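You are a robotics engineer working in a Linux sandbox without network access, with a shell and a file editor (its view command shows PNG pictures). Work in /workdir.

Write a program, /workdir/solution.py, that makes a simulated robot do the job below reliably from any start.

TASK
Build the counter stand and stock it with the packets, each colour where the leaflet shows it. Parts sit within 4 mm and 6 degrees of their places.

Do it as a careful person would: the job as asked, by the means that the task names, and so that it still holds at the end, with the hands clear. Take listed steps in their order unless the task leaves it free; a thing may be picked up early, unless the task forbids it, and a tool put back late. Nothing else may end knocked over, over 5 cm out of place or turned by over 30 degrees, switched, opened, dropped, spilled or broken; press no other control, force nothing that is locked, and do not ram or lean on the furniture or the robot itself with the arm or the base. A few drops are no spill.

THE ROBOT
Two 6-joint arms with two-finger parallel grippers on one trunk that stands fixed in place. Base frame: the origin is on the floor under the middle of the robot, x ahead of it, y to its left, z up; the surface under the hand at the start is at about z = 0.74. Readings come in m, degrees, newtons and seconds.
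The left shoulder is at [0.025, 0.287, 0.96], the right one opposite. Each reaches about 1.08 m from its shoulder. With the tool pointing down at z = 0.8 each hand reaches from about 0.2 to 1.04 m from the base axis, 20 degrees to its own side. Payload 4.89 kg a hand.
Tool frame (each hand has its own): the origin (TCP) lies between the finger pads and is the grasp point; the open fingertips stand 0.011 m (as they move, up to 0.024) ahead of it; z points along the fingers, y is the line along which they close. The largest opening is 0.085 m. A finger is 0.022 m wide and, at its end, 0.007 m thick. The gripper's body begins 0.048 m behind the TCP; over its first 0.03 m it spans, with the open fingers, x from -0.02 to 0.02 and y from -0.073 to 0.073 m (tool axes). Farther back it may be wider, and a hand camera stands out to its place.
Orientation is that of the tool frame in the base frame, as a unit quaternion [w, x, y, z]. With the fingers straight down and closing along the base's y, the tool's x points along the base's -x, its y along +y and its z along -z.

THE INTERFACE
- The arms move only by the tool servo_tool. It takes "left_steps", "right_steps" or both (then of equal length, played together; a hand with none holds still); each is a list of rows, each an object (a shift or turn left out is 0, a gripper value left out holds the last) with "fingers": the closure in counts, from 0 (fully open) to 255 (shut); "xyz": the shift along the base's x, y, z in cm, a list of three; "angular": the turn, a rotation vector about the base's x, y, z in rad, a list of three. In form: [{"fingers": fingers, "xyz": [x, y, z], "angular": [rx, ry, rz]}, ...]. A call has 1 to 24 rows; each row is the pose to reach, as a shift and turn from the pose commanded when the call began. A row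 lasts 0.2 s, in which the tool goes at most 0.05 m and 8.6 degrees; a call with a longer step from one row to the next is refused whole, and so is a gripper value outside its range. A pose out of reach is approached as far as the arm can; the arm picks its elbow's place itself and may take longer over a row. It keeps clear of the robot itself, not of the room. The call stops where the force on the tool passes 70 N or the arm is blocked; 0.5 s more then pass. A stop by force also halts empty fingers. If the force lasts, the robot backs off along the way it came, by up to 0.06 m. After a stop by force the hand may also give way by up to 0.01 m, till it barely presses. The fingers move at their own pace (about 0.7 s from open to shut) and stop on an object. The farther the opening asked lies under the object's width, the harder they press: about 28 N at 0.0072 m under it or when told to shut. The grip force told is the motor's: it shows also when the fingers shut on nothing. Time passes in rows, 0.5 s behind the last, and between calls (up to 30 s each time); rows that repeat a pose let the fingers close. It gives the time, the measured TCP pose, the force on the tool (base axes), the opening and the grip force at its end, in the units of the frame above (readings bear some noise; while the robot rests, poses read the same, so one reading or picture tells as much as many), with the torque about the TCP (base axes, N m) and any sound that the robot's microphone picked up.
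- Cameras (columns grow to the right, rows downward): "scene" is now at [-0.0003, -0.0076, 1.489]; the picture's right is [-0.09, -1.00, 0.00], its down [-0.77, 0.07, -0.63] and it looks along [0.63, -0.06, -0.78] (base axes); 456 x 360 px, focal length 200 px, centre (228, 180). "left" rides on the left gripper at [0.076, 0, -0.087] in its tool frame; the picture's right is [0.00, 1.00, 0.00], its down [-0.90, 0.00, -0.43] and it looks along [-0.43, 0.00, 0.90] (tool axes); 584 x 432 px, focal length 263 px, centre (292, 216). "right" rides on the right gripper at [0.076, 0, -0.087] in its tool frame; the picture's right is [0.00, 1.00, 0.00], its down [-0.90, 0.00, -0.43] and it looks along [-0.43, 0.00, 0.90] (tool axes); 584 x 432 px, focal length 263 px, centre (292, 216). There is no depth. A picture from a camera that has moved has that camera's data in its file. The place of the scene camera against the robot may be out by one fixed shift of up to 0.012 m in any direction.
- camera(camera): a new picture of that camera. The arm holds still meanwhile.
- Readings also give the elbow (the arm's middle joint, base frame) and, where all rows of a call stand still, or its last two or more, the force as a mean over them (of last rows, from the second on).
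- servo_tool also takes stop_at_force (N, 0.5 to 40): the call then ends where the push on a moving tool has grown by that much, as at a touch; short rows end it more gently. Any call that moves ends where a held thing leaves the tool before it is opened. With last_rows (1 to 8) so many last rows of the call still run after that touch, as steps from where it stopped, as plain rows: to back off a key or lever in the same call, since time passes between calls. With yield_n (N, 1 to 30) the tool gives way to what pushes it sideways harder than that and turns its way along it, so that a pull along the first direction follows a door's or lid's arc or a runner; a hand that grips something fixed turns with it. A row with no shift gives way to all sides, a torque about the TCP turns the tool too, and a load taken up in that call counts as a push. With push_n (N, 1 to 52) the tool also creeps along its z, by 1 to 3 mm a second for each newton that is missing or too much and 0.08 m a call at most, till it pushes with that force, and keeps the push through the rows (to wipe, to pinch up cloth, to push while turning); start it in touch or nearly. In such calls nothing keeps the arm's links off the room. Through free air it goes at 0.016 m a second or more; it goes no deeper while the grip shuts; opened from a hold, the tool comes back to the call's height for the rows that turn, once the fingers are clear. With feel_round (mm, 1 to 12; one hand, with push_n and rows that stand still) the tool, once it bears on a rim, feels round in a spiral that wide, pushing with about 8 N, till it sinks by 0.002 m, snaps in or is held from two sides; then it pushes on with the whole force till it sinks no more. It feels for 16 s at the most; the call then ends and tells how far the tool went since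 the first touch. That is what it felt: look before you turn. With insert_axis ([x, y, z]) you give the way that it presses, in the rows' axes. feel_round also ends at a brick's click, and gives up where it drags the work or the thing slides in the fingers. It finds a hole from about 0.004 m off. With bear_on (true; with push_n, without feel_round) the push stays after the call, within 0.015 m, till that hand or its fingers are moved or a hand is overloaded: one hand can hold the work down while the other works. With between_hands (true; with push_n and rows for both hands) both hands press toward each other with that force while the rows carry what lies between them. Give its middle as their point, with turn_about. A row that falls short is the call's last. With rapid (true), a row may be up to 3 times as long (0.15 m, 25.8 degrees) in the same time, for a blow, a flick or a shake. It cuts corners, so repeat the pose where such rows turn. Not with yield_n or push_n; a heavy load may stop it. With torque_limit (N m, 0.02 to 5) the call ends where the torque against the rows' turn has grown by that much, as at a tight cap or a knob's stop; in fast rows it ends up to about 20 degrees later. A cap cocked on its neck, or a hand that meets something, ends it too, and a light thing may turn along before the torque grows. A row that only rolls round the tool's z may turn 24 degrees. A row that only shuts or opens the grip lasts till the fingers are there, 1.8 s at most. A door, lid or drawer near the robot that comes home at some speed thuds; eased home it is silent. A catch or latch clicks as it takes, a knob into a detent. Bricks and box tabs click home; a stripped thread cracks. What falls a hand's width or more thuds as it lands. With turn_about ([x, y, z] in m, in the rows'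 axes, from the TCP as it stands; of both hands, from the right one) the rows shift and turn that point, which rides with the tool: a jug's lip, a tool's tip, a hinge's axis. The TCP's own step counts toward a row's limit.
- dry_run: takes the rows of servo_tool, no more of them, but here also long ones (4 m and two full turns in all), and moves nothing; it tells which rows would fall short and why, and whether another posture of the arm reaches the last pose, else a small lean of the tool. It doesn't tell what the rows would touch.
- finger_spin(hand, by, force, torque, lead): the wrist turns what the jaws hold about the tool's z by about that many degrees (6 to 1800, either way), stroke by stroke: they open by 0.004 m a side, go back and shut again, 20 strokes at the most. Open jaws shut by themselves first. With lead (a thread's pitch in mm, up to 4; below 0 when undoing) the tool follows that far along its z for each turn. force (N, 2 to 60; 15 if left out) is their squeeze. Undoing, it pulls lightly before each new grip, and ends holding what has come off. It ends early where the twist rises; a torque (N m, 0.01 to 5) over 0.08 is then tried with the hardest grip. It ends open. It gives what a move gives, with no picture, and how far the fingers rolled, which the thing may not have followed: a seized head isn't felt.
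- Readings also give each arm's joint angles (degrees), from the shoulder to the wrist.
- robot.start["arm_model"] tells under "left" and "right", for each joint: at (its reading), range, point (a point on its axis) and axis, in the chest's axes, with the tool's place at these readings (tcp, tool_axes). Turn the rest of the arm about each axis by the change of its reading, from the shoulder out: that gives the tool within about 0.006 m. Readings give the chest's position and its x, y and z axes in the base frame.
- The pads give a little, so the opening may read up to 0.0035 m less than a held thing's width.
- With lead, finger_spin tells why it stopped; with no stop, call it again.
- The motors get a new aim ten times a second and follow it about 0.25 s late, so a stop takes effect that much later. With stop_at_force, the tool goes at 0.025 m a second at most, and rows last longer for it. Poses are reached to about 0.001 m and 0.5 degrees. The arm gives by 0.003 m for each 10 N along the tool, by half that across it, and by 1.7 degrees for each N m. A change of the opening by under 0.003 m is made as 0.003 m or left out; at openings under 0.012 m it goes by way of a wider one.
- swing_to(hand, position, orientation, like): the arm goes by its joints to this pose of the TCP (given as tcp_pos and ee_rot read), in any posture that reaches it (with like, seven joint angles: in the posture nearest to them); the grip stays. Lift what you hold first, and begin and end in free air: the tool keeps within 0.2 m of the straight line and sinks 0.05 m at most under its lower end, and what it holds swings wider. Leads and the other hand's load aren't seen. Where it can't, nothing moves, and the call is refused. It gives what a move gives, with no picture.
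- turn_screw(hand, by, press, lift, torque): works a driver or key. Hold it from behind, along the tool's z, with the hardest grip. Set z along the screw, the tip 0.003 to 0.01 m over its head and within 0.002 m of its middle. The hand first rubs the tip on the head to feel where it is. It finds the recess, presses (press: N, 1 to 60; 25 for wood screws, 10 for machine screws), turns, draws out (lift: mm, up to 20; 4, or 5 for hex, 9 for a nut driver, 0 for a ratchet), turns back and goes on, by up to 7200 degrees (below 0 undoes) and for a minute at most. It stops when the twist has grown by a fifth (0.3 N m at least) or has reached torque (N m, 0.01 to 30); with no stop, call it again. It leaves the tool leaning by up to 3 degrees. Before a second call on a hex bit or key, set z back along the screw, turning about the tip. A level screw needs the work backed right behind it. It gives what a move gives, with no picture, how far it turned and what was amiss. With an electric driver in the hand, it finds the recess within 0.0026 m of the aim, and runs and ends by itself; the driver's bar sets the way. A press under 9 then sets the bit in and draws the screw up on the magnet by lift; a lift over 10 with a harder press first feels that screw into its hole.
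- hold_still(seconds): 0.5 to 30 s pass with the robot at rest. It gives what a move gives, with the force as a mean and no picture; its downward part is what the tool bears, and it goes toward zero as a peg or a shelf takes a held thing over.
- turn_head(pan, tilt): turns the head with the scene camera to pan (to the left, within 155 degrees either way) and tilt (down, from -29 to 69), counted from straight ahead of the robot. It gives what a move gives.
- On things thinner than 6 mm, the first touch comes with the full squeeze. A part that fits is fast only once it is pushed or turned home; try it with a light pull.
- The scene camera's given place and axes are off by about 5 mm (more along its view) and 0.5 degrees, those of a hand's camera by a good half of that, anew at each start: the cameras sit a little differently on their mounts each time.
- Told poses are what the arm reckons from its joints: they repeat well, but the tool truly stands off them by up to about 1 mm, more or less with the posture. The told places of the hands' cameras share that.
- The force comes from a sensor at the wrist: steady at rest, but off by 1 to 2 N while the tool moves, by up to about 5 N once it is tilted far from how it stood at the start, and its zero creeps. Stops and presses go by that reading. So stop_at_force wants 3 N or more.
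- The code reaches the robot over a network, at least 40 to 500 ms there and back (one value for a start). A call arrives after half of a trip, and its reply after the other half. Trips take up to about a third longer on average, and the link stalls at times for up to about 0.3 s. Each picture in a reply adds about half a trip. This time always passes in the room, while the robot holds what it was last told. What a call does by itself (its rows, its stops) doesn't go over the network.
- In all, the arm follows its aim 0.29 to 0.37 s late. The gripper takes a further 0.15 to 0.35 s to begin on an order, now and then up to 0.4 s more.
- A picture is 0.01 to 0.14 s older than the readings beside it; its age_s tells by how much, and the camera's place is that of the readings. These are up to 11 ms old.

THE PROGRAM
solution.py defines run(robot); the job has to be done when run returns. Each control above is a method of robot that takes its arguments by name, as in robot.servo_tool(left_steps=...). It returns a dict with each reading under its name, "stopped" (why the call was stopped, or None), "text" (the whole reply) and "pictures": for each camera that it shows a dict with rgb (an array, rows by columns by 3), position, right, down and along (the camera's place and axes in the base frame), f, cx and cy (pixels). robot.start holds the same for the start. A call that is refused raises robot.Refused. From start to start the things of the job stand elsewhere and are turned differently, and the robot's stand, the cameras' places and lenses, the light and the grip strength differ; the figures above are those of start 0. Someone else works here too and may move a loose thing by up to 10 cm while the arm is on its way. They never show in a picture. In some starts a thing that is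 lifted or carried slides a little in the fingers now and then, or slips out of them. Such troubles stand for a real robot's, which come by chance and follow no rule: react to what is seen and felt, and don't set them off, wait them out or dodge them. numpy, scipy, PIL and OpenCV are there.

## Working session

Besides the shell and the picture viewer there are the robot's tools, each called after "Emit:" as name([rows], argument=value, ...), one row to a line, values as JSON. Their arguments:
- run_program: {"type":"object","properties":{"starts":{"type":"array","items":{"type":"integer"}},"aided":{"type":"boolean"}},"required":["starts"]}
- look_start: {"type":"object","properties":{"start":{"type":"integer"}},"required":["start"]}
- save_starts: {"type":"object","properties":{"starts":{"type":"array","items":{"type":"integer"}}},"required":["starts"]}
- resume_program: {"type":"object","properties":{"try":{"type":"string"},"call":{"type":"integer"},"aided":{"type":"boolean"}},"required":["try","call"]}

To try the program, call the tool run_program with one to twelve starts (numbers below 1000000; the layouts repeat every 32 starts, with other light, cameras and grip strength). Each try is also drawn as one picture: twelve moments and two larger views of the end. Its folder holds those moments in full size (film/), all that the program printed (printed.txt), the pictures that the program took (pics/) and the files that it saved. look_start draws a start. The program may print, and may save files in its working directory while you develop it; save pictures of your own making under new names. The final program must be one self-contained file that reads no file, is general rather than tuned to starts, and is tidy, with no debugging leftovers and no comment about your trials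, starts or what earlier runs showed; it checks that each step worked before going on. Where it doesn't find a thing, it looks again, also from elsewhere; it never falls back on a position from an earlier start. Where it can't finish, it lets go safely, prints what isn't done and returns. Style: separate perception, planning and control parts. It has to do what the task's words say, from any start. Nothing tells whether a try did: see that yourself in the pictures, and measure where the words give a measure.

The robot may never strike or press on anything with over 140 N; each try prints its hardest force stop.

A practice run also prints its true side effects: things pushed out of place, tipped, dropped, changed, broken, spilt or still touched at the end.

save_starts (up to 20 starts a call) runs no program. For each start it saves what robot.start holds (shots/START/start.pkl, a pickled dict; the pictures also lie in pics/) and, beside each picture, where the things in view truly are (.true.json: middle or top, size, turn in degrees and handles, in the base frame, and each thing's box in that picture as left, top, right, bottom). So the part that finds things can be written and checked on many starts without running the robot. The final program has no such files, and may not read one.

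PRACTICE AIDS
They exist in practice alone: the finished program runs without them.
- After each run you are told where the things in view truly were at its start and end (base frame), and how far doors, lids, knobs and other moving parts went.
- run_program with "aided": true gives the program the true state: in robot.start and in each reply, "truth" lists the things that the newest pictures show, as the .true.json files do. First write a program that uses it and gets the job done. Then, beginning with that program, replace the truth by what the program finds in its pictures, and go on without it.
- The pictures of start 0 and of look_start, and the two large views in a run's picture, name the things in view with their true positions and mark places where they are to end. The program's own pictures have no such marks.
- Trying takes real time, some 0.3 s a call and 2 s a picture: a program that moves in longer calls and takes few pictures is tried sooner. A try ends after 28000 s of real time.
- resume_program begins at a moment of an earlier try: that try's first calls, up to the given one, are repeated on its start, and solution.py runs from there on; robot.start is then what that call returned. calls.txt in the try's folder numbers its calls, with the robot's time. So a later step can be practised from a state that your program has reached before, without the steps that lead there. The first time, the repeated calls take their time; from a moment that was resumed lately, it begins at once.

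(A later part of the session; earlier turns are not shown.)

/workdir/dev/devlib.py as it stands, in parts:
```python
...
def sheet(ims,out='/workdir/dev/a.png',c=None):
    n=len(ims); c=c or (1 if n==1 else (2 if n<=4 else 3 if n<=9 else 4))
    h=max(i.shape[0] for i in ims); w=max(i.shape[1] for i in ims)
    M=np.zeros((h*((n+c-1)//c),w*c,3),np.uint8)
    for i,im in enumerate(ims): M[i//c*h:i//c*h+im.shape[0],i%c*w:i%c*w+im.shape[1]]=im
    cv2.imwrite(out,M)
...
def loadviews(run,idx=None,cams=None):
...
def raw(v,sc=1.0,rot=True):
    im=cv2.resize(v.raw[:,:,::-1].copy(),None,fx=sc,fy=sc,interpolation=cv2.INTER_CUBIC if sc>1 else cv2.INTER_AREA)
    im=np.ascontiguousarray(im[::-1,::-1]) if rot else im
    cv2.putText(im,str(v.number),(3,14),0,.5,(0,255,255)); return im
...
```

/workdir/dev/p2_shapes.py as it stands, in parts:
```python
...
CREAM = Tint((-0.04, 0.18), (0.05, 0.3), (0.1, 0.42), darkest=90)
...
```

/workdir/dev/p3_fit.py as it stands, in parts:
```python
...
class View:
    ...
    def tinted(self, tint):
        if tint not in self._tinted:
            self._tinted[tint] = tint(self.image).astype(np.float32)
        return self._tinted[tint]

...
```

```bash
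cd /workdir; cat dev/devlib.py; ls runs; ls runs/013_start33 | head -50; cat runs/013_start33/log.txt | tail -40
```

```text
import pickle,glob,sys,os,json,time
_src=''.join(open(f).read() for f in sorted(glob.glob('/workdir/dev/p[0-9]_*.py')))
open('/tmp/allsrc.py','w').write(_src)
exec(compile(_src,'/tmp/allsrc.py','exec'))
np.set_printoptions(precision=2,suppress=True,linewidth=170)
M0=shift(0.0763,0,-0.0866); M0[:3,:3]=Rotation.from_matrix([[0,-0.90264,-0.4304],[1,0,0],[0,-0.4304,0.90264]]).as_matrix()
def mmdeg(T):
    v=untwist(T); return np.r_[v[:3]*1000,np.degrees(v[3:])]
def oldview(f,cam):
    d=pickle.load(open(f,'rb')); v=View(cam,d); return View(cam,d,v.told@inverse(MOUNT),0.0852)
def draw(view,bodies,sc=2.0,rot=True,crop=None,mask=True):
    im=np.clip(view.image,0,255).astype(np.uint8)[:,:,::-1].copy()
    if mask:
        c,_=cv2.findContours(view.free,cv2.RETR_LIST,cv2.CHAIN_APPROX_NONE); cv2.drawContours(im,c,-1,(255,120,0),1)
    im=cv2.resize(im,None,fx=sc,fy=sc,interpolation=cv2.INTER_CUBIC)
    for b in bodies:
        if b.shape.tint is None: continue
        m=match_edges(b,view,bodies,2)
        if m is None: continue
        e,_=edge_errors(m,b,view); px=view.project(apply(b.pose_with(view.tools),m.points))
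        for p,ee,w in zip(px,e,m.weights):
            cv2.circle(im,tuple(np.round(((p+0.5)*sc-0.5)*16).astype(int)),12,(0,255,0) if abs(ee)<1.2 and w>.15 else (255,0,255),-1,cv2.LINE_AA,4)
    if crop is not None:
        c=((view.project(np.array(crop[0]))+.5)*sc).astype(int); h=int(crop[1]*sc)
        im=cv2.copyMakeBorder(im,h,h,h,h,0)[max(c[1],0):max(c[1],0)+2*h,max(c[0],0):max(c[0],0)+2*h]
    return np.ascontiguousarray(im[::-1,::-1]) if rot else im
def sheet(ims,out='/workdir/dev/a.png',c=None):
    n=len(ims); c=c or (1 if n==1 else (2 if n<=4 else 3 if n<=9 else 4))
    h=max(i.shape[0] for i in ims); w=max(i.shape[1] for i in ims)
    M=np.zeros((h*((n+c-1)//c),w*c,3),np.uint8)
    for i,im in enumerate(ims): M[i//c*h:i//c*h+im.shape[0],i%c*w:i%c*w+im.shape[1]]=im
    cv2.imwrite(out,M)
def ortho(view,T,x0,x1,y0,y1,sc=4,grid=10):
    """picture rectified on the plane z=0 of T, mm; right=+x, up=+y"""
    xs=np.arange(x0,x1,1/sc); ys=np.arange(y1,y0,-1/sc); X,Y=np.meshgrid(xs,ys)
    P=np.stack([X,Y,0*X],-1)*MM
    im=np.clip(view.sample(view.project(apply(T,P))),0,255).astype(np.uint8)[:,:,::-1].copy()
    for x in range(int(np.ceil(x0/grid))*grid,int(x1),grid):
        u=int((x-x0)*sc); cv2.line(im,(u,0),(u,8),(0,255,255),1)
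        if x%(2*grid)==0: cv2.putText(im,str(x),(u-10,20),0,0.35,(0,255,255))
        for y in range(int(np.ceil(y0/grid))*grid,int(y1),grid): cv2.circle(im,(u,int((y1-y)*sc)),1,(255,255,0),-1)
    for y in range(int(np.ceil(y0/grid))*grid,int(y1),grid):
        if y%(2*grid)==0: cv2.putText(im,str(y),(2,int((y1-y)*sc)+4),0,0.35,(0,255,255))
    return im
def edge_report(body,views,others=(),sways=None,reach=3,minn=8):
    """3D offset of each straight model edge"""
    acc={}
    for v in views:
        m=match_edges(body,v,list(others)+[body],reach)
        if m is None: continue
        e,J=edge_errors(m,body,v); jb=J[body]
        cr=body.shape.creases
        for p,ee,j,w in zip(m.points,e,jb,m.weights):
            if w<.3: continue
            d=np.abs(cr[:,0]-p).sum(1) if len(cr) else np.array([1]); k=d.argmin()
            if d[k]>1e-7: continue
            t=cr[k,1]; ax=np.abs(t).argmax()
            if np.abs(t[ax])<0.99999: continue
            o=[i for i in range(3) if i!=ax]
            acc.setdefault(('xyz'[o[0]],round(p[o[0]]*1000,1),'xyz'[o[1]],round(p[o[1]]*1000,1)),[]).append((j[o[0]]*MM,j[o[1]]*MM,-ee))
    for k in sorted(acc):
        A=np.array(acc[k])
        if len(A)<minn: continue
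        w=np.ones(len(A))
        for it in range(6):
            N=A[:,:2].T@(A[:,:2]*w[:,None])+np.eye(2)*0.3; s=np.linalg.solve(N,A[:,:2].T@(A[:,2]*w)); w=1/(1+((A[:,:2]@s-A[:,2])/.5)**2)
        sd=np.sqrt(np.diag(np.linalg.inv(N)))*.5
        print('%s=%6.1f -> %7.2f (%.2f)  %s=%6.1f -> %7.2f (%.2f) n=%d'%(k[0],k[1],k[1]+s[0],sd[0],k[2],k[3],k[3]+s[1],sd[1],len(A)))
def loadviews(run,idx=None,cams=None):
    d=glob.glob('/workdir/runs/%03d_*'%run)[0] if isinstance(run,int) else (run if '/' in run else '/workdir/runs/%s_start%s'%tuple(run.split(':')))
    cams=cams or {'left':Camera('left'),'right':Camera('right')}; out={}
    for f in sorted(glob.glob(d+'/v[0-9][0-9][0-9]_*.pkl')):
        i=int(os.path.basename(f)[1:4])
        if idx is not None and i not in idx: continue
        q=pickle.load(open(f,'rb')); v=View(cams[q['name']],q['p'],q.get('tools') or {q['name']:q['tool']},q['opening'],q.get('other',())); v.truth=q['truth']; v.number=i; v.raw=q['p']['rgb']; v.error=q['error']; v.q=q; out[i]=v
        cams[q['name']].error=q['error']
    return out,cams
def bodies_at(v):
    out=[]
    for d in v.q['bodies']:
        sh=d['shape'][0]; sh=globals()[sh] if isinstance(sh,str) else Shape('x',solids=sh)
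        b=Body(sh,d['pose'],out[0] if d['parent'] else None,d['holder']); b.place=d['place']; b.colour=d.get('colour'); out.append(b)
    return out
def raw(v,sc=1.0,rot=True):
    im=cv2.resize(v.raw[:,:,::-1].copy(),None,fx=sc,fy=sc,interpolation=cv2.INTER_CUBIC if sc>1 else cv2.INTER_AREA)
    im=np.ascontiguousarray(im[::-1,::-1]) if rot else im
    cv2.putText(im,str(v.number),(3,14),0,.5,(0,255,255)); return im
def truth_bodies(things):
    out={k:[] for k in ('base','side','shelf','post','header','packet')}
    for t in {(t['name'],tuple(t['centre'])):t for t in things}.values():
        n=t['name']; c=t['centre']; z=t['foot_top_z'][0]
        if n=='stand base': out.setdefault('base',[]).append(Body(BASE,upright(c[0],c[1],0.74,t['yaw']+90)))
        if n=='stepped side': out.setdefault('side',[]).append(Body(SIDE,upright(c[0],c[1],z,t['yaw']+90)))
        if n=='pocket shelf': out.setdefault('shelf',[]).append(Body(SHELF,upright(c[0],c[1],z,t['yaw']+90)))
        if n=='sign post': out.setdefault('post',[]).append(Body(POST,upright(c[0],c[1],z,0)))
        if n=='header sign': out.setdefault('header',[]).append(Body(HEADER,upright(c[0],c[1],z,t['yaw']+90)))
        if n=='shop packet': out.setdefault('packet',[]).append(t)
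    return out
def start_truth(s):
    return [t for c in ('scene','left','right') for t in json.load(open(f'/workdir/shots/{s%32}/pics/000_{c}.true.json'))['things']]
002_start1
004_start0
005_start0
006_start0
007_start14
008_start14
009_start14
010_start14
011_start14
012_start35
012_start40
012_start41
012_start49
012_start54
012_start60
013_start14
013_start33
calls.txt
film
film.png
log.txt
pics
printed.txt
solution.py
v000_left.pkl
v001_right.pkl
v002_right.pkl
v003_left.pkl
v004_left.pkl
v005_left.pkl
v006_left.pkl
v007_right.pkl
v008_right.pkl
v009_right.pkl
v010_right.pkl
v011_left.pkl
v012_left.pkl
v013_left.pkl
v014_right.pkl
v015_right.pkl
v016_left.pkl
v017_right.pkl
  22.4 #15 PARK left
  27.1 #16   L 19 f None  (439.5 560.0 1040.0 yaw -0.2 lean 0.2) d [-0.5  0.   0. ] F [ 0.8 -0.2  0.6] w 85.3 g 0.2
  30.8 #17   R 14 f 0  (677.9 -73.1 976.4 yaw -45.1 lean 7.1) d [-0.06  0.2   0.26] F [-0.8 -0.1  0.5] w 85.3 g 0.1
  30.8 #18    view 7 right
  34.5 #19   R 14 f 0  (568.8 -125.5 941.5 yaw 30.0 lean 28.1) d [ 0.04  0.13 -0.39] F [ 0.8 -1.2  0.5] w 85.3 g 0.2
  34.5 #20    view 8 right
  38.3 #21   R 14 f 0  (678.6 -94.5 974.5 yaw 105.0 lean 3.0) d [ 0.01 -0.25  0.03] F [-0.1 -0.3  0.3] w 85.3 g 0.1
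  38.3 #22    view 9 right
  38.3 #22    fit [0, 1, 2, 3, 4, 5, 6, 7, 8, 9] 0.2s ('left', array([ 0.84, -4.03,  5.11,  0.2 ,  0.33,  0.14])) ('right', array([ 1.94,  0.52,  6.29, -0.35, -0.02,  0.08]))
  38.3 #22        base  (664.5 -65.3 741.2 yaw 1.6 lean 0.4) by [-6.85  1.46  0.06 -0.13  0.55 -1.04] seen 7616 m 0.92
  38.3 #22 FIND shelf 
  38.3 #22    find shelf [0, 1, 2, 3, 4, 5, 6, 7, 8, 9] 0.7s [('(675.9 261.4 744.0 yaw 90.5 lean 0.2)', np.float64(0.79), 1.08)]
  38.3 #22 LOOK_OUT   
  43.6 #23   R 18 f 0  (444.7 -320.1 1069.8 yaw 0.0 lean 0.3) d [-0.3 -0.1 -0.2] F [-0.1  0.6  0.2] w 85.3 g 0.1
  43.6 #24    view 10 right
  43.6 #24    find shelf [0, 1, 2, 3, 4, 5, 6, 7, 8, 9, 10] 0.6s [('(675.9 261.8 744.3 yaw 90.5 lean 0.2)', np.float64(0.78), 1.06)]
  43.6 #24 LOOK_OUT   
  47.4 #25   L 11 f 0  (445.3 220.0 1069.7 yaw -0.3 lean 0.2) d [ 0.3  0.  -0.3] F [0.8 0.6 0.2] w 85.3 g 0.1
  47.4 #26    view 11 left
  47.4 #26    find shelf [0, 1, 2, 3, 4, 5, 6, 7, 8, 9, 10, 11] 0.7s [('(675.7 259.4 744.0 yaw 90.2 lean 0.2)', np.float64(0.8), 1.1)]
  47.4 #26 LOOK_OUT   
  50.5 #27   L 8 f 0  (475.2 -20.0 1070.1 yaw -0.3 lean 0.2) d [0.2 0.  0.1] F [-0.3  0.3  0.7] w 85.3 g 0.1
  50.5 #28    view 12 left
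  50.5 #28    find shelf [0, 1, 2, 3, 4, 5, 6, 7, 8, 9, 10, 11, 12] 0.7s [('(675.9 259.4 743.9 yaw 90.3 lean 0.2)', np.float64(0.81), 1.11)]
  50.5 #28 LOOK_OUT   
  55.1 #29   L 15 f 0  (720.0 399.8 1070.1 yaw -0.3 lean 0.1) d [ 0.  -0.2  0.1] F [-0.1 -0.2  0.3] w 85.3 g 0.0
  55.1 #30    view 13 left
  55.1 #30    find shelf [0, 1, 2, 3, 4, 5, 6, 7, 8, 9, 10, 11, 12, 13] 0.8s []
  55.1 #30 LOOK_OUT   
  58.4 #31   R 9 f 0  (720.0 -380.4 1069.8 yaw 0.1 lean 0.2) d [ 0.  -0.4 -0.2] F [0.  0.3 0.2] w 85.3 g 0.1
  58.4 #32    view 14 right
  58.4 #32    find shelf [0, 1, 2, 3, 4, 5, 6, 7, 8, 9, 10, 11, 12, 13, 14] 0.7s []
  58.4 #32 LOOK_OUT   
  62.1 #33   R 11 f 0  (525.1 -79.9 1069.9 yaw 0.1 lean 0.3) d [ 0.1  0.1 -0.1] F [-0.2 -0.2 -0.4] w 85.3 g 0.0
  62.1 #34    view 15 right
  62.1 #34    find shelf [0, 1, 2, 3, 4, 5, 6, 7, 8, 9, 10, 11, 12, 13, 14, 15] 0.9s []
  62.1 #34   !! find Setback('a shelf was not found')
  62.1 #34   !! carry_out Setback('a shelf was not found')
  62.1 #35    view 16 left
  62.1 #36    view 17 right
```

```bash
cd /workdir; cat > /tmp/a.py <<'E'
exec(open('/workdir/dev/devlib.py').read())
V,c=loadviews('013:33')
ims=[]
for i in (0,3,4,13):
    v=V[i]; ims.append(raw(v)); t=(v.tinted(CREAM)*255).astype(np.uint8); ims.append(np.dstack([t]*3)[::-1,::-1].copy())
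sheet(ims,c=2)
E
python3 /tmp/a.py && echo ok
```

```text
ok
```

```bash
cd /workdir; sed -n 150,420p runs/013_start14/log.txt | cut -c1-260
```

```text
 170.7 #74   L 9 f None {'stop_at_force': 22} (639.4 -80.3 817.1 yaw 0.0 lean 0.5) d [ 0.28 -0.36 11.6 ] F [-0.1  0.1  1.4] M [0.12, 0.0, 0.01] w 4.0 g 19.4 stopped in row 9 (left hand): the force on the tool changed by as much as was asked; the commanded pose
 170.7 #74 LEAVE left lower shelf 
 172.5 #75   L 1 f 177  (639.4 -80.4 817.1 yaw 0.0 lean 0.5) d [ 0.  -0.1  0. ] F [-0.2 -0.2 -0.3] w 26.0 g 0.1
 174.1 #76   L 3 f None  (638.9 -80.3 845.7 yaw 0.0 lean 0.5) d [-0.5   0.   -0.56] F [-0.1 -0.2 -0.4] w 26.0 g 0.0
 174.1 #77    view 23 left
 174.1 #78    view 24 right
 174.1 #78    fit [23, 24] 0.2s
 174.1 #78        base  (655.3 -114.8 740.4 yaw -0.0 lean 0.0) by [-0.19 -0.14 -0.11 -0.01 -0.01  0.02] seen 880 m 0.92
 174.1 #78        side  (23.2 -116.7 1.2 yaw -0.2 lean 0.3) by [ 0.16  0.46  0.05 -0.34 -0.07 -0.21] seen 187 m 0.68
 174.1 #78        side  (23.9 116.7 2.1 yaw -0.1 lean 0.9) by [ 0.21  0.18  0.02 -0.76  0.05 -0.04] seen 137 m 0.87
 174.1 #78        shelf  (-15.7 0.9 48.0 yaw 179.9 lean 0.0) by [ 0.09 -1.64  0.4  -0.08 -0.02  0.  ] seen 945 m 0.95
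 174.1 #78 MOUNT upper shelf
 174.1 #78 CHOOSE upper shelf
 174.1 #78 TAKE left shelf 
 178.6 #79   L 12 f 0  (669.5 213.8 789.1 yaw 0.2 lean 0.6) d [-0.67  0.21 -0.26] F [ 0.6  0.6 -0.1] w 85.2 g 0.1
 178.6 #80    view 25 left
 178.6 #80    fit [25] 0.0s
 178.6 #80        shelf  (670.0 213.1 743.3 yaw 90.0 lean 0.0) by [-0.47  0.17  0.2   0.04 -0.15 -0.  ] seen 282 m 0.94
 180.5 #81   L 2 f None  (669.5 213.8 789.3 yaw 0.2 lean 0.6) d [-0.52  0.72 -0.06] F [ 0.7  0.6 -0.1] w 85.2 g 0.2
 182.9 #82   L 7 f None {'stop_at_force': 6} (669.6 213.4 759.8 yaw 0.2 lean 0.6) d [-0.42  0.32 -0.12] F [0.5 0.4 0.2] M [-0.05, 0.07, -0.02] w 85.2 g 0.0
 185.1 #83   L 1 f 255  (669.5 213.4 759.9 yaw 0.2 lean 0.5) d [-0.52  0.32 -0.02] F [0.2 0.3 0.3] w 74.0 g 22.4
 187.3 #84   L 6 f None  (669.5 213.4 799.7 yaw 0.2 lean 0.6) d [-0.52  0.32 -0.22] F [-0.4 -0.2 -1.1] w 74.0 g 22.7
 187.3 #84 SEAT left upper shelf 
 192.4 #85   L 20 f None  (717.2 -114.0 873.4 yaw -89.8 lean 0.3) d [-0.27  0.16 -0.23] F [-0.1  0.4 -1.2] w 74.0 g 23.0
 193.9 #86   L 3 f None  (716.7 -114.0 862.4 yaw -89.8 lean 0.2) d [-0.77  0.16 -0.23] F [ 0.1 -0.3 -0.1] w 74.0 g 23.0
 198.3 #87   R 16 f 0  (554.1 -132.5 1019.2 yaw -0.2 lean 38.1) d [-1.06  0.04 -1.06] F [ 2.3 -1.7  0.5] w 85.2 g 0.2
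 198.3 #87 MEASURE left 
 198.3 #88    view 26 left
 198.3 #89    view 27 right
 198.3 #89    fit [26, 27] 0.2s
 198.3 #89        shelf left (-0.5 -0.1 16.4 yaw -89.7 lean 0.4) by [-0.11 -0.51  0.23 -0.2  -0.3  -0.28] seen 726 m 0.89
 198.3 #89        base  (655.1 -114.7 740.3 yaw 0.0 lean 0.1) by [-0.21  0.09 -0.09  0.11 -0.05  0.04] seen 384 m 0.95
 198.3 #89        side  (23.2 -116.8 1.1 yaw -0.2 lean 0.2) by [ 0.08 -0.03 -0.03  0.27 -0.01 -0.02] seen 102 m 0.94
 198.3 #89        side  (23.9 116.8 2.1 yaw -0.1 lean 0.8) by [0.05 0.07 0.03 0.04 0.01 0.06] seen 94 m 0.89
 198.3 #89        shelf  (-15.7 0.9 48.0 yaw 179.9 lean 0.1) by [ 0.03 -0.07  0.05  0.04 -0.08  0.  ] seen 765 m 0.96
 200.8 #90   L 2 f None  (717.1 -114.2 862.0 yaw -89.5 lean 0.7) d [-0.34 -0.2  -0.37] F [ 0.2  0.4 -0.4] w 74.0 g 22.5
 200.8 #90 INSERT left upper shelf  
 205.0 #91   L 16 f None {'stop_at_force': 4} (717.4 -113.8 840.0 yaw -89.5 lean 0.5) d [-0.04  0.2   3.63] F [0.5 0.4 1.4] M [-0.03, 0.1, -0.02] w 74.0 g 22.8 stopped in row 16 (left hand): the force on the tool changed by as much as was asked; the commanded 
 207.8 #92   L 9 f None {'stop_at_force': 22} (717.5 -114.2 837.0 yaw -89.6 lean 0.2) d [ 0.06 -0.2   9.  ] F [-0.1  0.8 16.4] M [-0.05, 0.11, -0.07] w 74.0 g 22.5
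 207.8 #92 LEAVE left upper shelf 
 210.2 #93   L 1 f 0  (717.5 -114.3 837.0 yaw -89.6 lean 0.2) d [ 0.06 -0.3   9.  ] F [0.3 0.5 0.9] w 85.2 g 0.0
 212.0 #94   L 4 f None  (716.7 -113.6 866.5 yaw -89.6 lean 0.8) d [-0.74  0.4  -0.61] F [ 0.  -0.3 -0.5] w 85.2 g 0.0
 212.0 #95    view 28 left
 212.0 #96    view 29 right
 212.0 #96    fit [28, 29] 0.2s
 212.0 #96        base  (655.0 -114.5 740.0 yaw 0.0 lean 0.2) by [-0.07  0.21 -0.29  0.01 -0.03  0.01] seen 472 m 0.94
 212.0 #96        side  (23.2 -116.7 1.2 yaw -0.3 lean 0.3) by [-0.02  0.02  0.04  0.19 -0.01 -0.05] seen 107 m 0.93
 212.0 #96        side  (23.8 116.8 2.1 yaw -0.1 lean 0.6) by [-0.16  0.06  0.02  0.22  0.01 -0.03] seen 108 m 0.87
 212.0 #96        shelf  (-15.8 0.8 48.0 yaw 180.0 lean 0.1) by [0.09 0.13 0.03 0.03 0.01 0.06] seen 856 m 0.96
 212.0 #96        shelf  (62.2 0.3 82.9 yaw 0.3 lean 0.1) by [-0.27  0.14  2.72  0.09  0.31  0.19] seen 797 m 0.91
 212.0 #96 MOUNT right post
 212.0 #96 CHOOSE right post
 212.0 #96 TAKE left post 
 218.7 #97   L 21 f 159  (757.8 297.1 918.1 yaw 30.2 lean 29.3) d [-0.64  0.62 -0.35] F [-1.2 -1.2  0.3] w 32.0 g 0.1
 218.7 #98    view 30 left
 218.7 #98    fit [30] 0.0s
 218.7 #98        post  (760.4 297.5 742.8 yaw 0.0 lean 0.5) by [ 0.6   0.04  0.06 -0.17  0.08  0.  ] seen 42 m 0.98
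 220.6 #99   L 2 f None  (758.6 296.8 918.2 yaw 30.1 lean 29.3) d [-0.59 -0.03 -0.25] F [-1.4 -0.8  0.5] w 32.0 g 0.1
 224.8 #100   L 16 f None {'stop_at_force': 6} (758.5 296.8 846.5 yaw 30.1 lean 29.3) d [-0.69 -0.03 -0.34] F [-1.   0.1  1. ] M [0.05, -0.01, -0.04] w 32.0 g 0.1
 226.6 #101   L 1 f 255  (758.5 296.9 846.5 yaw 30.1 lean 29.3) d [-0.69  0.07 -0.34] F [-0.7  0.1  1.2] w 12.0 g 22.7
 228.7 #102   L 6 f None  (758.7 297.0 886.3 yaw 30.1 lean 29.3) d [-0.49  0.17 -0.54] F [-1.2 -0.7 -0.4] w 12.0 g 23.0
 228.7 #102 SEAT left right post 
 228.7 #102 PARK right
 232.1 #103   R 12 f None  (438.6 -484.8 1039.1 yaw -0.0 lean 0.4) d [-1.4  0.2 -0.9] F [-0.3  0.6  0.4] w 85.2 g 0.1
 237.2 #104   L 20 f None  (771.8 -198.1 905.6 yaw -29.9 lean 29.7) d [-0.58  0.4  -0.17] F [-0.6  0.4  0.3] w 12.0 g 23.0
 238.7 #105   L 3 f None  (771.9 -198.2 894.6 yaw -29.9 lean 29.7) d [-0.48  0.3  -0.17] F [-0.9 -0.2  0. ] w 12.0 g 22.6
 242.2 #106   R 12 f 0  (707.5 -312.5 1022.5 yaw 59.7 lean 28.3) d [-0.86 -0.18 -1.23] F [ 0.2 -1.3  1.4] w 85.2 g 0.0
 242.2 #106 MEASURE left 
 242.2 #107    view 31 left
 242.2 #108    view 32 right
 242.2 #108    fit [31, 32] 0.2s
 242.2 #108        post left (50.0 -0.1 91.3 yaw 30.0 lean 29.6) by [ 0.04 -0.13 -0.    0.09 -0.45 -0.  ] seen 42 m 0.95
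 242.2 #108        base  (656.0 -114.8 740.4 yaw -0.0 lean 0.1) by [ 0.96 -0.28  0.4  -0.06  0.03 -0.06] seen 507 m 0.87
 242.2 #108        side  (23.4 -116.6 1.3 yaw -0.2 lean 0.2) by [ 0.15  0.16  0.16 -0.38  0.04  0.06] seen 137 m 0.96
 242.2 #108        side  (23.7 116.7 2.0 yaw -0.1 lean 0.7) by [-0.04 -0.15 -0.12  1.02 -0.01  0.  ] seen 42 m 0.90
 242.2 #108        shelf  (-15.8 0.8 48.1 yaw 180.0 lean 0.1) by [ 0.03  0.01  0.03 -0.01 -0.   -0.03] seen 559 m 0.96
 242.2 #108        shelf  (62.0 0.3 83.0 yaw 0.3 lean 0.0) by [-0.19 -0.02  0.03  0.05 -0.07  0.04] seen 670 m 0.89
 244.7 #109   L 2 f None  (773.5 -199.5 894.7 yaw -29.9 lean 29.7) d [-0.47 -0.19 -0.51] F [-0.4 -0.3  0.2] w 12.0 g 22.7
 244.7 #109 MEASURE left 
 244.7 #110    view 33 left
 244.7 #111    view 34 right
 244.7 #111    fit [33, 34] 0.2s
 244.7 #111        post left (49.8 -0.2 91.4 yaw 30.0 lean 29.4) by [ 0.2   0.06  0.    0.07 -0.18  0.  ] seen 42 m 0.95
 244.7 #111        base  (655.7 -114.8 740.6 yaw -0.1 lean 0.1) by [-0.22  0.02  0.15 -0.03  0.03 -0.03] seen 507 m 0.87
 244.7 #111        side  (23.4 -116.5 1.4 yaw -0.1 lean 0.2) by [0.02 0.07 0.09 0.03 0.02 0.08] seen 150 m 0.87
 244.7 #111        side  (23.7 116.6 1.9 yaw -0.1 lean 1.3) by [-0.04 -0.1  -0.07  0.66 -0.01  0.  ] seen 40 m 0.95
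 244.7 #111        shelf  (-15.8 0.8 48.1 yaw 180.0 lean 0.1) by [ 0.01  0.02 -0.    0.   -0.   -0.  ] seen 556 m 0.96
 244.7 #111        shelf  (61.9 0.3 83.0 yaw 0.4 lean 0.0) by [-0.07 -0.04  0.04  0.02 -0.03  0.04] seen 648 m 0.86
 247.2 #112   L 2 f None  (773.7 -199.5 894.7 yaw -29.8 lean 29.2) d [-0.19 -0.13 -0.63] F [-0.5  0.5  0.5] w 12.0 g 22.4
 247.2 #112 INSERT left right post  
 252.8 #113   L 23 f None {'stop_at_force': 4} (773.8 -199.2 856.3 yaw -29.8 lean 29.3) d [-0.09  0.17  0.97] F [0.2 0.8 2.7] M [0.06, 0.06, -0.05] w 12.0 g 23.6
 255.4 #114   L 8 f None {'stop_at_force': 22} (773.9 -199.4 856.1 yaw -30.0 lean 29.7) d [ 0.01 -0.03 10.3 ] F [-0.5  1.5 17.7] M [0.11, 0.14, -0.07] w 12.0 g 22.7
 255.4 #114 LEAVE left right post 
 257.8 #115   L 1 f 159  (773.8 -199.4 856.2 yaw -30.0 lean 29.8) d [-0.09 -0.03 10.4 ] F [0.  0.6 0.5] w 31.6 g 0.0
 260.2 #116   L 7 f None  (773.2 -199.5 927.5 yaw -29.9 lean 29.1) d [-0.69 -0.13 -0.33] F [-0.1 -0.6 -0.1] w 31.6 g 0.1
 260.2 #117    view 35 left
 260.2 #118    view 36 right
 260.2 #118    fit [35, 36] 0.2s
 260.2 #118        base  (655.7 -114.9 740.6 yaw -0.0 lean 0.0) by [ 0.   -0.12  0.04 -0.04  0.01  0.04] seen 527 m 0.87
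 260.2 #118        side  (23.4 -116.5 1.5 yaw -0.1 lean 0.2) by [-0.01  0.07  0.1   0.19  0.01  0.05] seen 155 m 0.88
 260.2 #118        side  (23.6 116.6 1.9 yaw -0.1 lean 1.5) by [-0.03 -0.04 -0.03  0.25 -0.   -0.  ] seen 40 m 0.95
 260.2 #118        shelf  (-15.9 0.8 48.0 yaw 180.0 lean 0.1) by [ 0.02 -0.   -0.05  0.01  0.    0.02] seen 556 m 0.96
 260.2 #118        shelf  (62.0 0.3 82.9 yaw 0.3 lean 0.0) by [ 0.05  0.08 -0.12  0.02 -0.01 -0.03] seen 727 m 0.91
 260.2 #118        post  (119.7 -85.8 13.2 yaw -59.9 lean 0.2) by [-0.01 -0.04  1.82  0.12  0.13  0.  ] seen 64 m 1.00
 260.2 #118 MOUNT left post
 260.2 #118 CHOOSE left post
 260.2 #118 TAKE left post 
 265.9 #119   L 16 f 159  (759.8 337.3 916.8 yaw -0.1 lean 0.3) d [-0.52 -0.07 -0.07] F [-0.3 -0.1 -0.1] w 31.6 g 0.0
 265.9 #120    view 37 left
 265.9 #120    fit [37] 0.0s
 265.9 #120        post  (760.7 337.2 742.5 yaw -0.0 lean 0.1) by [ 0.38 -0.14 -0.01  0.04  0.13 -0.  ] seen 77 m 0.96
 267.8 #121   L 2 f None  (760.7 337.1 916.9 yaw -0.1 lean 0.3) d [-0.24 -0.05  0.03] F [ 0.1  0.1 -0.4] w 31.6 g 0.1
 271.8 #122   L 15 f None {'stop_at_force': 6} (760.5 337.5 846.9 yaw -0.1 lean 0.3) d [-0.44  0.35 -0.34] F [-0.1 -0.1  0.3] M [0.02, 0.0, -0.01] w 31.6 g 0.1
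 273.8 #123   L 1 f 255  (760.5 337.5 847.0 yaw -0.1 lean 0.3) d [-0.44  0.35 -0.24] F [ 0.  -0.3  0.6] w 12.0 g 22.9
 275.9 #124   L 6 f None  (760.4 337.4 887.3 yaw -0.1 lean 0.3) d [-0.54  0.25  0.06] F [-0.1 -0.7 -0.9] w 12.0 g 22.7
 275.9 #124 SEAT left left post 
 280.0 #125   L 15 f None  (775.0 -29.8 906.8 yaw -0.1 lean 0.3) d [-0.26  0.1  -0.19] F [0.5 0.1 0.2] w 12.0 g 22.9
 281.5 #126   L 3 f None  (774.5 -29.5 895.6 yaw -0.1 lean 0.3) d [-0.76  0.4  -0.39] F [-0.5 -0.2  0. ] w 12.0 g 22.6
 284.4 #127   R 9 f 0  (815.5 -186.8 996.5 yaw 104.9 lean 38.1) d [-0.92  0.31 -1.92] F [-1.  -0.1  0.8] w 85.2 g 0.1
 284.4 #127 MEASURE left 
 284.4 #128    view 38 left
 284.4 #129    view 39 right
 284.4 #129    fit [38, 39] 0.3s
 284.4 #129        post left (0.7 0.2 109.4 yaw 0.0 lean 0.5) by [-0.68  0.24 -4.72  0.4   0.37 -0.  ] seen 78 m 0.91
 284.4 #129        base  (655.4 -114.5 740.3 yaw 0.1 lean 0.0) by [-0.35  0.44 -0.28 -0.01  0.05  0.1 ] seen 338 m 0.80
 284.4 #129        side  (23.4 -116.3 1.6 yaw -0.3 lean 0.2) by [-0.03  0.16  0.03 -0.19  0.02 -0.18] seen 52 m 0.77
 284.4 #129        side  (23.5 116.7 1.9 yaw -0.0 lean 0.6) by [-0.14  0.17 -0.05 -1.84 -0.01  0.08] seen 120 m 0.77
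 284.4 #129        shelf  (-16.0 0.8 48.1 yaw -179.9 lean 0.0) by [ 0.11 -0.03  0.07 -0.01  0.04  0.08] seen 475 m 0.86
 284.4 #129        shelf  (62.0 0.2 83.0 yaw 0.2 lean 0.1) by [ 0.02 -0.14  0.15  0.02 -0.01 -0.09] seen 902 m 0.94
 284.4 #129        post  (119.6 -85.8 13.2 yaw -59.9 lean 0.2) by [ 0.   -0.04 -0.    0.09  0.09  0.  ] seen 110 m 0.96
 287.1 #130   L 3 f None  (773.9 -28.6 900.1 yaw 0.3 lean 0.7) d [-0.95  0.1  -0.2 ] F [ 1.  -0.4 -0.3] w 12.0 g 22.5
 287.1 #130 MEASURE left 
 287.1 #131    view 40 left
 287.1 #132    view 41 right
 287.1 #132    fit [40, 41] 0.3s
 287.1 #132        post left (0.3 0.1 107.2 yaw 0.0 lean 0.4) by [ 0.39 -0.08  2.26 -0.03 -0.44 -0.  ] seen 76 m 0.93
 287.1 #132        base  (655.4 -114.8 740.4 yaw 0.1 lean 0.0) by [-0.03 -0.35  0.05 -0.    0.02 -0.03] seen 352 m 0.82
 287.1 #132        side  (23.3 -116.3 1.6 yaw -0.3 lean 0.3) by [-0.08  0.04  0.04 -0.03  0.   -0.09] seen 52 m 0.81
 287.1 #132        side  (23.5 116.7 1.8 yaw -0.0 lean 0.7) by [-0.02 -0.03 -0.06 -0.2   0.01 -0.  ] seen 119 m 0.76
 287.1 #132        shelf  (-16.1 0.9 48.1 yaw -179.9 lean 0.0) by [ 0.15 -0.04  0.02 -0.01  0.07  0.01] seen 502 m 0.90
 287.1 #132        shelf  (61.9 0.2 83.2 yaw 0.3 lean 0.1) by [-0.11  0.05  0.12  0.   -0.06  0.03] seen 912 m 0.94
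 287.1 #132        post  (119.6 -85.8 13.2 yaw -59.9 lean 0.3) by [-0.02 -0.01 -0.    0.05 -0.1   0.  ] seen 113 m 0.96
 289.8 #133   L 2 f None  (774.9 -28.7 897.8 yaw 0.3 lean 0.7) d [-0.44  0.39 -0.25] F [ 0.2 -0.2  0.3] w 12.0 g 23.2
 289.8 #133 MEASURE left 
 289.8 #134    view 42 left
 289.8 #135    view 43 right
 289.8 #135    fit [42, 43] 0.3s
 289.8 #135        post left (-0.2 0.1 108.9 yaw 0.0 lean 0.4) by [ 0.49 -0.01 -1.69 -0.03 -0.2   0.  ] seen 78 m 0.94
 289.8 #135        base  (655.3 -114.8 740.2 yaw 0.1 lean 0.1) by [-0.01  0.04 -0.2  -0.02  0.03 -0.01] seen 346 m 0.82
 289.8 #135        side  (23.2 -116.2 1.6 yaw -0.4 lean 0.3) by [-0.08  0.02  0.03  0.01 -0.   -0.05] seen 52 m 0.83
 289.8 #135        side  (23.4 116.7 1.7 yaw -0.0 lean 0.8) by [-0.06 -0.04 -0.05 -0.05  0.    0.03] seen 119 m 0.78
 289.8 #135        shelf  (-16.1 0.9 48.1 yaw -180.0 lean 0.1) by [ 0.03 -0.02 -0.   -0.    0.05 -0.03] seen 477 m 0.87
 289.8 #135        shelf  (61.8 0.3 83.2 yaw 0.3 lean 0.1) by [-0.04  0.01  0.03 -0.01 -0.01 -0.01] seen 914 m 0.94
 289.8 #135        post  (119.6 -85.8 13.2 yaw -59.9 lean 0.3) by [ 0.   -0.02  0.01  0.02 -0.02  0.  ] seen 111 m 0.96
 292.4 #136   L 2 f None  (775.1 -28.7 899.0 yaw 0.3 lean 0.7) d [-0.2   0.37 -0.45] F [-0.1 -0.2  0.2] w 12.0 g 23.3
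 292.4 #136 MEASURE left 
 292.4 #137    view 44 left
 292.4 #138    view 45 right
 292.4 #138    fit [44, 45] 0.3s
 292.4 #138        post left (-0.2 0.1 108.8 yaw 0.0 lean 0.5) by [ 0.   -0.01  0.05  0.01 -0.02 -0.  ] seen 77 m 0.94
 292.4 #138        base  (655.5 -114.8 740.4 yaw 0.0 lean 0.1) by [ 0.19 -0.02  0.19 -0.03  0.01 -0.01] seen 349 m 0.81
 292.4 #138        side  (23.1 -116.3 1.7 yaw -0.4 lean 0.3) by [-0.07 -0.02  0.03 -0.   -0.   -0.01] seen 53 m 0.81
 292.4 #138        side  (23.4 116.6 1.7 yaw -0.0 lean 0.8) by [-0.02 -0.02 -0.07 -0.03  0.   -0.01] seen 119 m 0.75
 292.4 #138        shelf  (-16.2 0.9 48.1 yaw 180.0 lean 0.1) by [ 0.1  -0.02 -0.03 -0.02  0.05 -0.05] seen 484 m 0.86
 292.4 #138        shelf  (61.8 0.2 83.2 yaw 0.3 lean 0.1) by [-0.05 -0.    0.02 -0.01 -0.02  0.  ] seen 915 m 0.94
 292.4 #138        post  (119.6 -85.8 13.2 yaw -59.9 lean 0.3) by [ 0.   -0.02  0.01  0.03 -0.03  0.  ] seen 112 m 0.96
 294.9 #139   L 2 f None  (775.1 -28.7 898.9 yaw 0.3 lean 0.7) d [-0.46  0.32 -0.62] F [ 0.2 -0.4  0.2] w 12.0 g 22.4
 294.9 #139 INSERT left left post  
 300.5 #140   L 23 f None {'stop_at_force': 4} (775.6 -28.4 859.3 yaw 0.3 lean 0.7) d [ 0.04  0.62 -0.22] F [0.1 0.4 0.3] M [-0.04, 0.05, -0.01] w 12.0 g 22.8
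 302.9 #141   L 7 f None {'stop_at_force': 22} (775.8 -29.1 856.9 yaw 0.3 lean 0.8) d [ 0.24 -0.08  6.6 ] F [-0.4  0.2 12.3] M [0.12, 0.19, -0.01] w 12.0 g 23.1
 302.9 #141 LEAVE left left post 
 304.9 #142   L 1 f 159  (775.5 -29.0 857.0 yaw 0.3 lean 0.7) d [-0.06  0.02  6.7 ] F [ 0.1 -0.4  0.7] w 31.6 g 0.1
 307.1 #143   L 6 f None  (775.1 -28.8 922.5 yaw 0.2 lean 0.9) d [-0.46  0.22 -0.12] F [-0.1  0.  -0.7] w 31.6 g 0.1
 307.1 #144    view 46 left
 307.1 #145    view 47 right
 307.1 #145    fit [46, 47] 0.2s
 307.1 #145        base  (655.7 -114.9 740.4 yaw 0.1 lean 0.1) by [ 0.13 -0.12 -0.02  0.03  0.02  0.02] seen 359 m 0.80
 307.1 #145        side  (23.1 -116.2 1.7 yaw -0.4 lean 0.3) by [-0.02  0.01  0.01 -0.06 -0.    0.01] seen 55 m 0.75
 307.1 #145        side  (23.4 116.6 1.6 yaw -0.0 lean 0.9) by [-0.02 -0.01 -0.06 -0.09  0.01  0.  ] seen 122 m 0.84
 307.1 #145        shelf  (-16.3 1.0 48.0 yaw 180.0 lean 0.2) by [ 0.01 -0.09 -0.04 -0.02  0.04 -0.02] seen 553 m 0.87
 307.1 #145        shelf  (61.7 0.4 83.2 yaw 0.2 lean 0.1) by [-0.04  0.13  0.02  0.03 -0.01 -0.01] seen 944 m 0.95
 307.1 #145        post  (119.6 -85.8 13.2 yaw -59.9 lean 0.5) by [ 0.01  0.    0.03 -0.01 -0.15 -0.  ] seen 128 m 0.95
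 307.1 #145        post  (119.8 84.3 8.7 yaw 0.3 lean 0.5) by [-0.07 -0.15  0.71 -0.09 -0.34 -0.  ] seen 109 m 0.89
 307.1 #145 MOUNT header
 307.1 #145 CHOOSE header
 307.1 #145 TAKE right header 
 311.1 #146   R 9 f 147  (806.3 -416.5 846.6 yaw 90.2 lean 2.5) d [-0.6   0.04 -1.14] F [-0.1 -0.1  0.5] w 35.6 g 0.1
 311.1 #147    view 48 right
 311.1 #147    fit [48] 0.0s
 311.1 #147        header  (807.9 -415.7 744.4 yaw -0.0 lean 2.7) by [-1.13  0.83 -0.09  0.14 -0.16  0.02] seen 83 m 1.00
 312.9 #148   R 2 f None  (804.5 -416.1 846.5 yaw 90.2 lean 2.5) d [-1.14 -0.28 -1.24] F [ 0.2 -0.1  0.3] w 35.6 g 0.0
 316.5 #149   R 13 f None {'stop_at_force': 6} (804.9 -416.2 791.1 yaw 90.2 lean 2.5) d [-0.74 -0.38 -0.91] F [-0.2 -0.3  0.9] M [0.04, 0.01, 0.04] w 35.6 g 0.0
 318.3 #150   R 1 f 255  (804.8 -416.2 791.1 yaw 90.2 lean 2.5) d [-0.84 -0.38 -0.91] F [-1.  -0.3  1.2] w 14.0 g 22.5
 320.5 #151   R 6 f None  (804.6 -416.1 831.2 yaw 90.2 lean 2.5) d [-1.04 -0.28 -0.81] F [ 0.1 -0.3 -0.8] w 14.0 g 23.0
 320.5 #151 SEAT right header 
 320.5 #151 PARK left
 325.7 #152   L 21 f None  (439.6 560.0 1039.9 yaw 0.3 lean 0.3) d [-0.4  0.  -0.1] F [ 0.1 -1.   0.4] w 31.6 g 0.1
 329.8 #153   R 15 f None  (774.1 -114.4 952.0 yaw 90.0 lean 0.2) d [-0.7   0.25 -1.43] F [-0.4 -0.4 -0.4] w 14.0 g 22.2
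 331.3 #154   R 3 f None  (773.8 -114.2 941.4 yaw 90.0 lean 0.2) d [-1.    0.45 -1.03] F [-0.2 -0.3  0.2] w 14.0 g 22.9
 336.6 #155   L 21 f 0  (582.5 -113.9 1034.6 yaw 0.3 lean 47.9) d [-0.97  0.3  -0.54] F [-1.9 -0.5  1.2] w 84.8 g 0.0
 336.6 #155 MEASURE right 
 336.6 #156    view 49 right
 336.6 #157    view 50 left
 336.6 #157    fit [49, 50] 0.3s
 336.6 #157        header right (-1.5 -0.1 47.6 yaw 90.1 lean 0.4) by [ 0.06  1.46  0.05 -0.34 -0.15 -0.07] seen 146 m 0.93
 336.6 #157        base  (655.2 -114.3 739.9 yaw 0.0 lean 0.1) by [-0.44  0.61 -0.46 -0.   -0.04 -0.06] seen 217 m 0.98
 336.6 #157        side  (22.9 -116.4 1.6 yaw -0.2 lean 0.3) by [-0.24 -0.16 -0.12  0.44 -0.07  0.18] seen 115 m 0.83
 336.6 #157        side  (23.3 116.8 1.6 yaw -0.2 lean 1.0) by [-0.11  0.17 -0.01 -0.2   0.02 -0.18] seen 82 m 0.84
 336.6 #157        shelf  (-16.1 1.0 48.1 yaw -180.0 lean 0.2) by [-0.17  0.03  0.08  0.01  0.03  0.04] seen 725 m 0.99
 336.6 #157        shelf  (62.1 0.4 83.3 yaw 0.3 lean 0.1) by [ 0.31  0.03  0.11 -0.03  0.07  0.03] seen 867 m 0.98
 336.6 #157        post  (119.6 -85.8 13.3 yaw -59.9 lean 0.3) by [ 0.01  0.02  0.05 -0.25  0.13 -0.  ] seen 11 m 1.00
 336.6 #157        post  (119.8 84.3 8.7 yaw 0.3 lean 0.4) by [ 0.02  0.02  0.04 -0.05  0.23  0.  ] seen 24 m 0.79
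 339.2 #158   R 2 f None  (773.7 -115.4 941.2 yaw 90.0 lean 0.6) d [-1.22  0.41 -0.79] F [-0.5 -0.4  0. ] w 14.0 g 22.4
 339.2 #158 MEASURE right 
 339.2 #159    view 51 right
 339.2 #160    view 52 left
 339.2 #160    fit [51, 52] 0.3s
 339.2 #160        header right (-1.8 -0.2 47.5 yaw 90.1 lean 0.3) by [ 0.19  0.31  0.12  0.22 -0.15 -0.03] seen 146 m 0.92
 339.2 #160        base  (655.0 -114.2 740.0 yaw -0.0 lean 0.1) by [-0.18  0.05  0.05  0.01  0.   -0.01] seen 220 m 0.99
 339.2 #160        side  (22.8 -116.5 1.5 yaw -0.1 lean 0.4) by [-0.03 -0.06 -0.1   0.1  -0.03  0.09] seen 116 m 0.83
 339.2 #160        side  (23.2 116.9 1.6 yaw -0.3 lean 0.9) by [-0.07  0.07  0.    0.13  0.02 -0.12] seen 82 m 0.84
 339.2 #160        shelf  (-16.1 0.9 48.1 yaw -180.0 lean 0.2) by [-0.03  0.05  0.02  0.03  0.02  0.02] seen 701 m 0.99
 339.2 #160        shelf  (62.1 0.4 83.4 yaw 0.3 lean 0.0) by [ 0.01  0.    0.03 -0.03  0.01  0.02] seen 866 m 0.98
 339.2 #160        post  (119.6 -85.8 13.3 yaw -59.9 lean 0.3) by [ 0.01  0.01  0.03 -0.11  0.14  0.  ] seen 11 m 1.00
 339.2 #160        post  (119.8 84.3 8.8 yaw 0.3 lean 0.5) by [ 0.02  0.02  0.05 -0.07  0.26  0.  ] seen 24 m 0.83
 341.9 #161   R 2 f None  (774.0 -115.4 941.0 yaw 90.0 lean 0.4) d [-1.18  0.53 -0.92] F [-0.3 -0.3 -0.5] w 14.0 g 22.6
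 341.9 #161 MEASURE right 
 341.9 #162    view 53 right
 341.9 #163    view 54 left
 341.9 #163    fit [53, 54] 0.3s
 341.9 #163        header right (-1.6 -0.4 47.7 yaw 90.1 lean 0.6) by [ 0.15 -0.16 -0.19 -0.17 -0.17  0.02] seen 146 m 0.90
 341.9 #163        base  (655.1 -114.3 739.8 yaw -0.0 lean 0.1) by [ 0.11 -0.02 -0.16 -0.01 -0.02 -0.01] seen 222 m 1.00
 341.9 #163        side  (22.9 -116.6 1.4 yaw 0.0 lean 0.4) by [ 0.02 -0.09 -0.04  0.03 -0.02  0.15] seen 117 m 0.83
 341.9 #163        side  (23.2 117.0 1.6 yaw -0.5 lean 0.9) by [-0.02  0.09  0.03  0.04  0.03 -0.14] seen 82 m 0.83
 341.9 #163        shelf  (-16.0 0.9 48.1 yaw -180.0 lean 0.2) by [-0.01  0.03  0.02  0.02 -0.01  0.02] seen 705 m 0.98
 341.9 #163        shelf  (62.0 0.3 83.4 yaw 0.3 lean 0.0) by [-0.02 -0.07 -0.02 -0.01  0.02  0.  ] seen 866 m 0.98
 341.9 #163        post  (119.6 -85.8 13.3 yaw -59.9 lean 0.3) by [ 0.01  0.01  0.02 -0.09  0.08  0.  ] seen 11 m 1.00
 341.9 #163        post  (119.9 84.3 8.8 yaw 0.3 lean 0.7) by [ 0.02  0.01  0.06 -0.04  0.32  0.  ] seen 24 m 0.88
 344.5 #164   R 2 f None  (775.1 -115.7 940.8 yaw 90.0 lean 0.4) d [-0.66  0.18 -1.18] F [-0.7 -0.4 -0.3] w 14.0 g 23.3
 344.5 #164 MEASURE right 
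 344.5 #165    view 55 right
 344.5 #166    view 56 left
 344.5 #166    fit [55, 56] 0.3s
 344.5 #166        header right (-1.6 -0.5 47.7 yaw 90.1 lean 0.7) by [ 0.14  0.04  0.   -0.04 -0.12 -0.01] seen 146 m 0.88
 344.5 #166        base  (655.2 -114.4 740.0 yaw -0.0 lean 0.0) by [ 0.07 -0.11  0.19  0.   -0.   -0.  ] seen 218 m 1.00
 344.5 #166        side  (22.9 -116.5 1.4 yaw -0.0 lean 0.3) by [ 0.02  0.04 -0.04 -0.11 -0.02 -0.02] seen 117 m 0.81
 344.5 #166        side  (23.2 117.0 1.6 yaw -0.5 lean 0.8) by [-0.02  0.04  0.    0.07  0.02 -0.08] seen 82 m 0.82
 344.5 #166        shelf  (-16.0 0.9 48.2 yaw -180.0 lean 0.2) by [-0.02  0.01  0.04 -0.01 -0.01 -0.01] seen 706 m 0.98
 344.5 #166        shelf  (62.1 0.3 83.4 yaw 0.3 lean 0.0) by [ 0.05 -0.01  0.02 -0.    0.02 -0.  ] seen 877 m 0.98
 344.5 #166        post  (119.7 -85.8 13.4 yaw -59.9 lean 0.4) by [ 0.    0.01  0.02 -0.07  0.06  0.  ] seen 11 m 1.00
 344.5 #166        post  (119.9 84.3 8.9 yaw 0.3 lean 0.9) by [ 0.02  0.02  0.05 -0.04  0.26 -0.  ] seen 24 m 0.88
 347.1 #167   R 2 f None  (775.0 -115.7 941.1 yaw 89.6 lean 0.8) d [-1.2   0.35 -1.07] F [-0.1 -1.  -0.3] w 14.0 g 22.9
 347.1 #167 INSERT right header  
 351.7 #168   R 18 f None {'stop_at_force': 4} (775.4 -115.7 915.9 yaw 89.6 lean 0.7) d [-0.8   0.35  3.73] F [ 0.1 -0.5  1.2] M [-0.03, 0.01, 0.01] w 14.0 g 23.3 stopped in row 18 (right hand): the force on the tool changed by as much as was asked; the comman
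 354.4 #169   R 9 f None {'stop_at_force': 22} (777.0 -116.1 914.9 yaw 89.7 lean 0.6) d [ 0.8  -0.05 11.  ] F [-0.5 -0.5 20.2] M [0.09, 0.13, 0.01] w 14.0 g 22.9
 354.4 #169 LEAVE right header 
 356.9 #170   R 1 f 147  (776.7 -115.9 914.9 yaw 89.7 lean 0.6) d [ 0.5   0.15 11.  ] F [-0.2 -0.4  0.6] w 36.4 g 0.2
 359.0 #171   R 6 f None  (775.8 -116.5 969.8 yaw 89.7 lean 0.6) d [-0.4  -0.45  0.03] F [-0.2  0.1 -0.3] w 36.4 g 0.0
 359.0 #172    view 57 right
 359.0 #173    view 58 left
 359.0 #173    fit [57, 58] 0.3s
 359.0 #173        base  (655.0 -114.6 740.3 yaw -0.0 lean 0.0) by [-0.23 -0.2   0.34  0.01 -0.02  0.01] seen 290 m 0.92
 359.0 #173        side  (22.9 -116.4 1.3 yaw -0.1 lean 0.5) by [ 0.05  0.1  -0.03  0.21 -0.01 -0.08] seen 131 m 0.82
 359.0 #173        side  (23.2 117.0 1.6 yaw -0.6 lean 0.7) by [ 0.07  0.05  0.02  0.04  0.02 -0.07] seen 83 m 0.84
 359.0 #173        shelf  (-15.9 0.9 48.2 yaw -180.0 lean 0.2) by [-0.12 -0.05  0.01  0.01 -0.05 -0.02] seen 720 m 0.98
 359.0 #173        shelf  (62.2 0.3 83.4 yaw 0.3 lean 0.0) by [ 0.1  -0.01  0.02  0.01  0.01  0.02] seen 980 m 0.97
 359.0 #173        post  (119.7 -85.8 13.4 yaw -59.9 lean 0.4) by [0. 0. 0. 0. 0. 0.] seen 0 m 0.00
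 359.0 #173        post  (119.9 84.4 8.9 yaw 0.3 lean 1.0) by [-0.01  0.02 -0.   -0.13 -0.03  0.  ] seen 13 m 1.00
 359.0 #173        header  (121.0 0.3 128.4 yaw -0.5 lean 0.8) by [-1.    0.01  1.1  -0.1  -0.54 -0.12] seen 213 m 0.97
```

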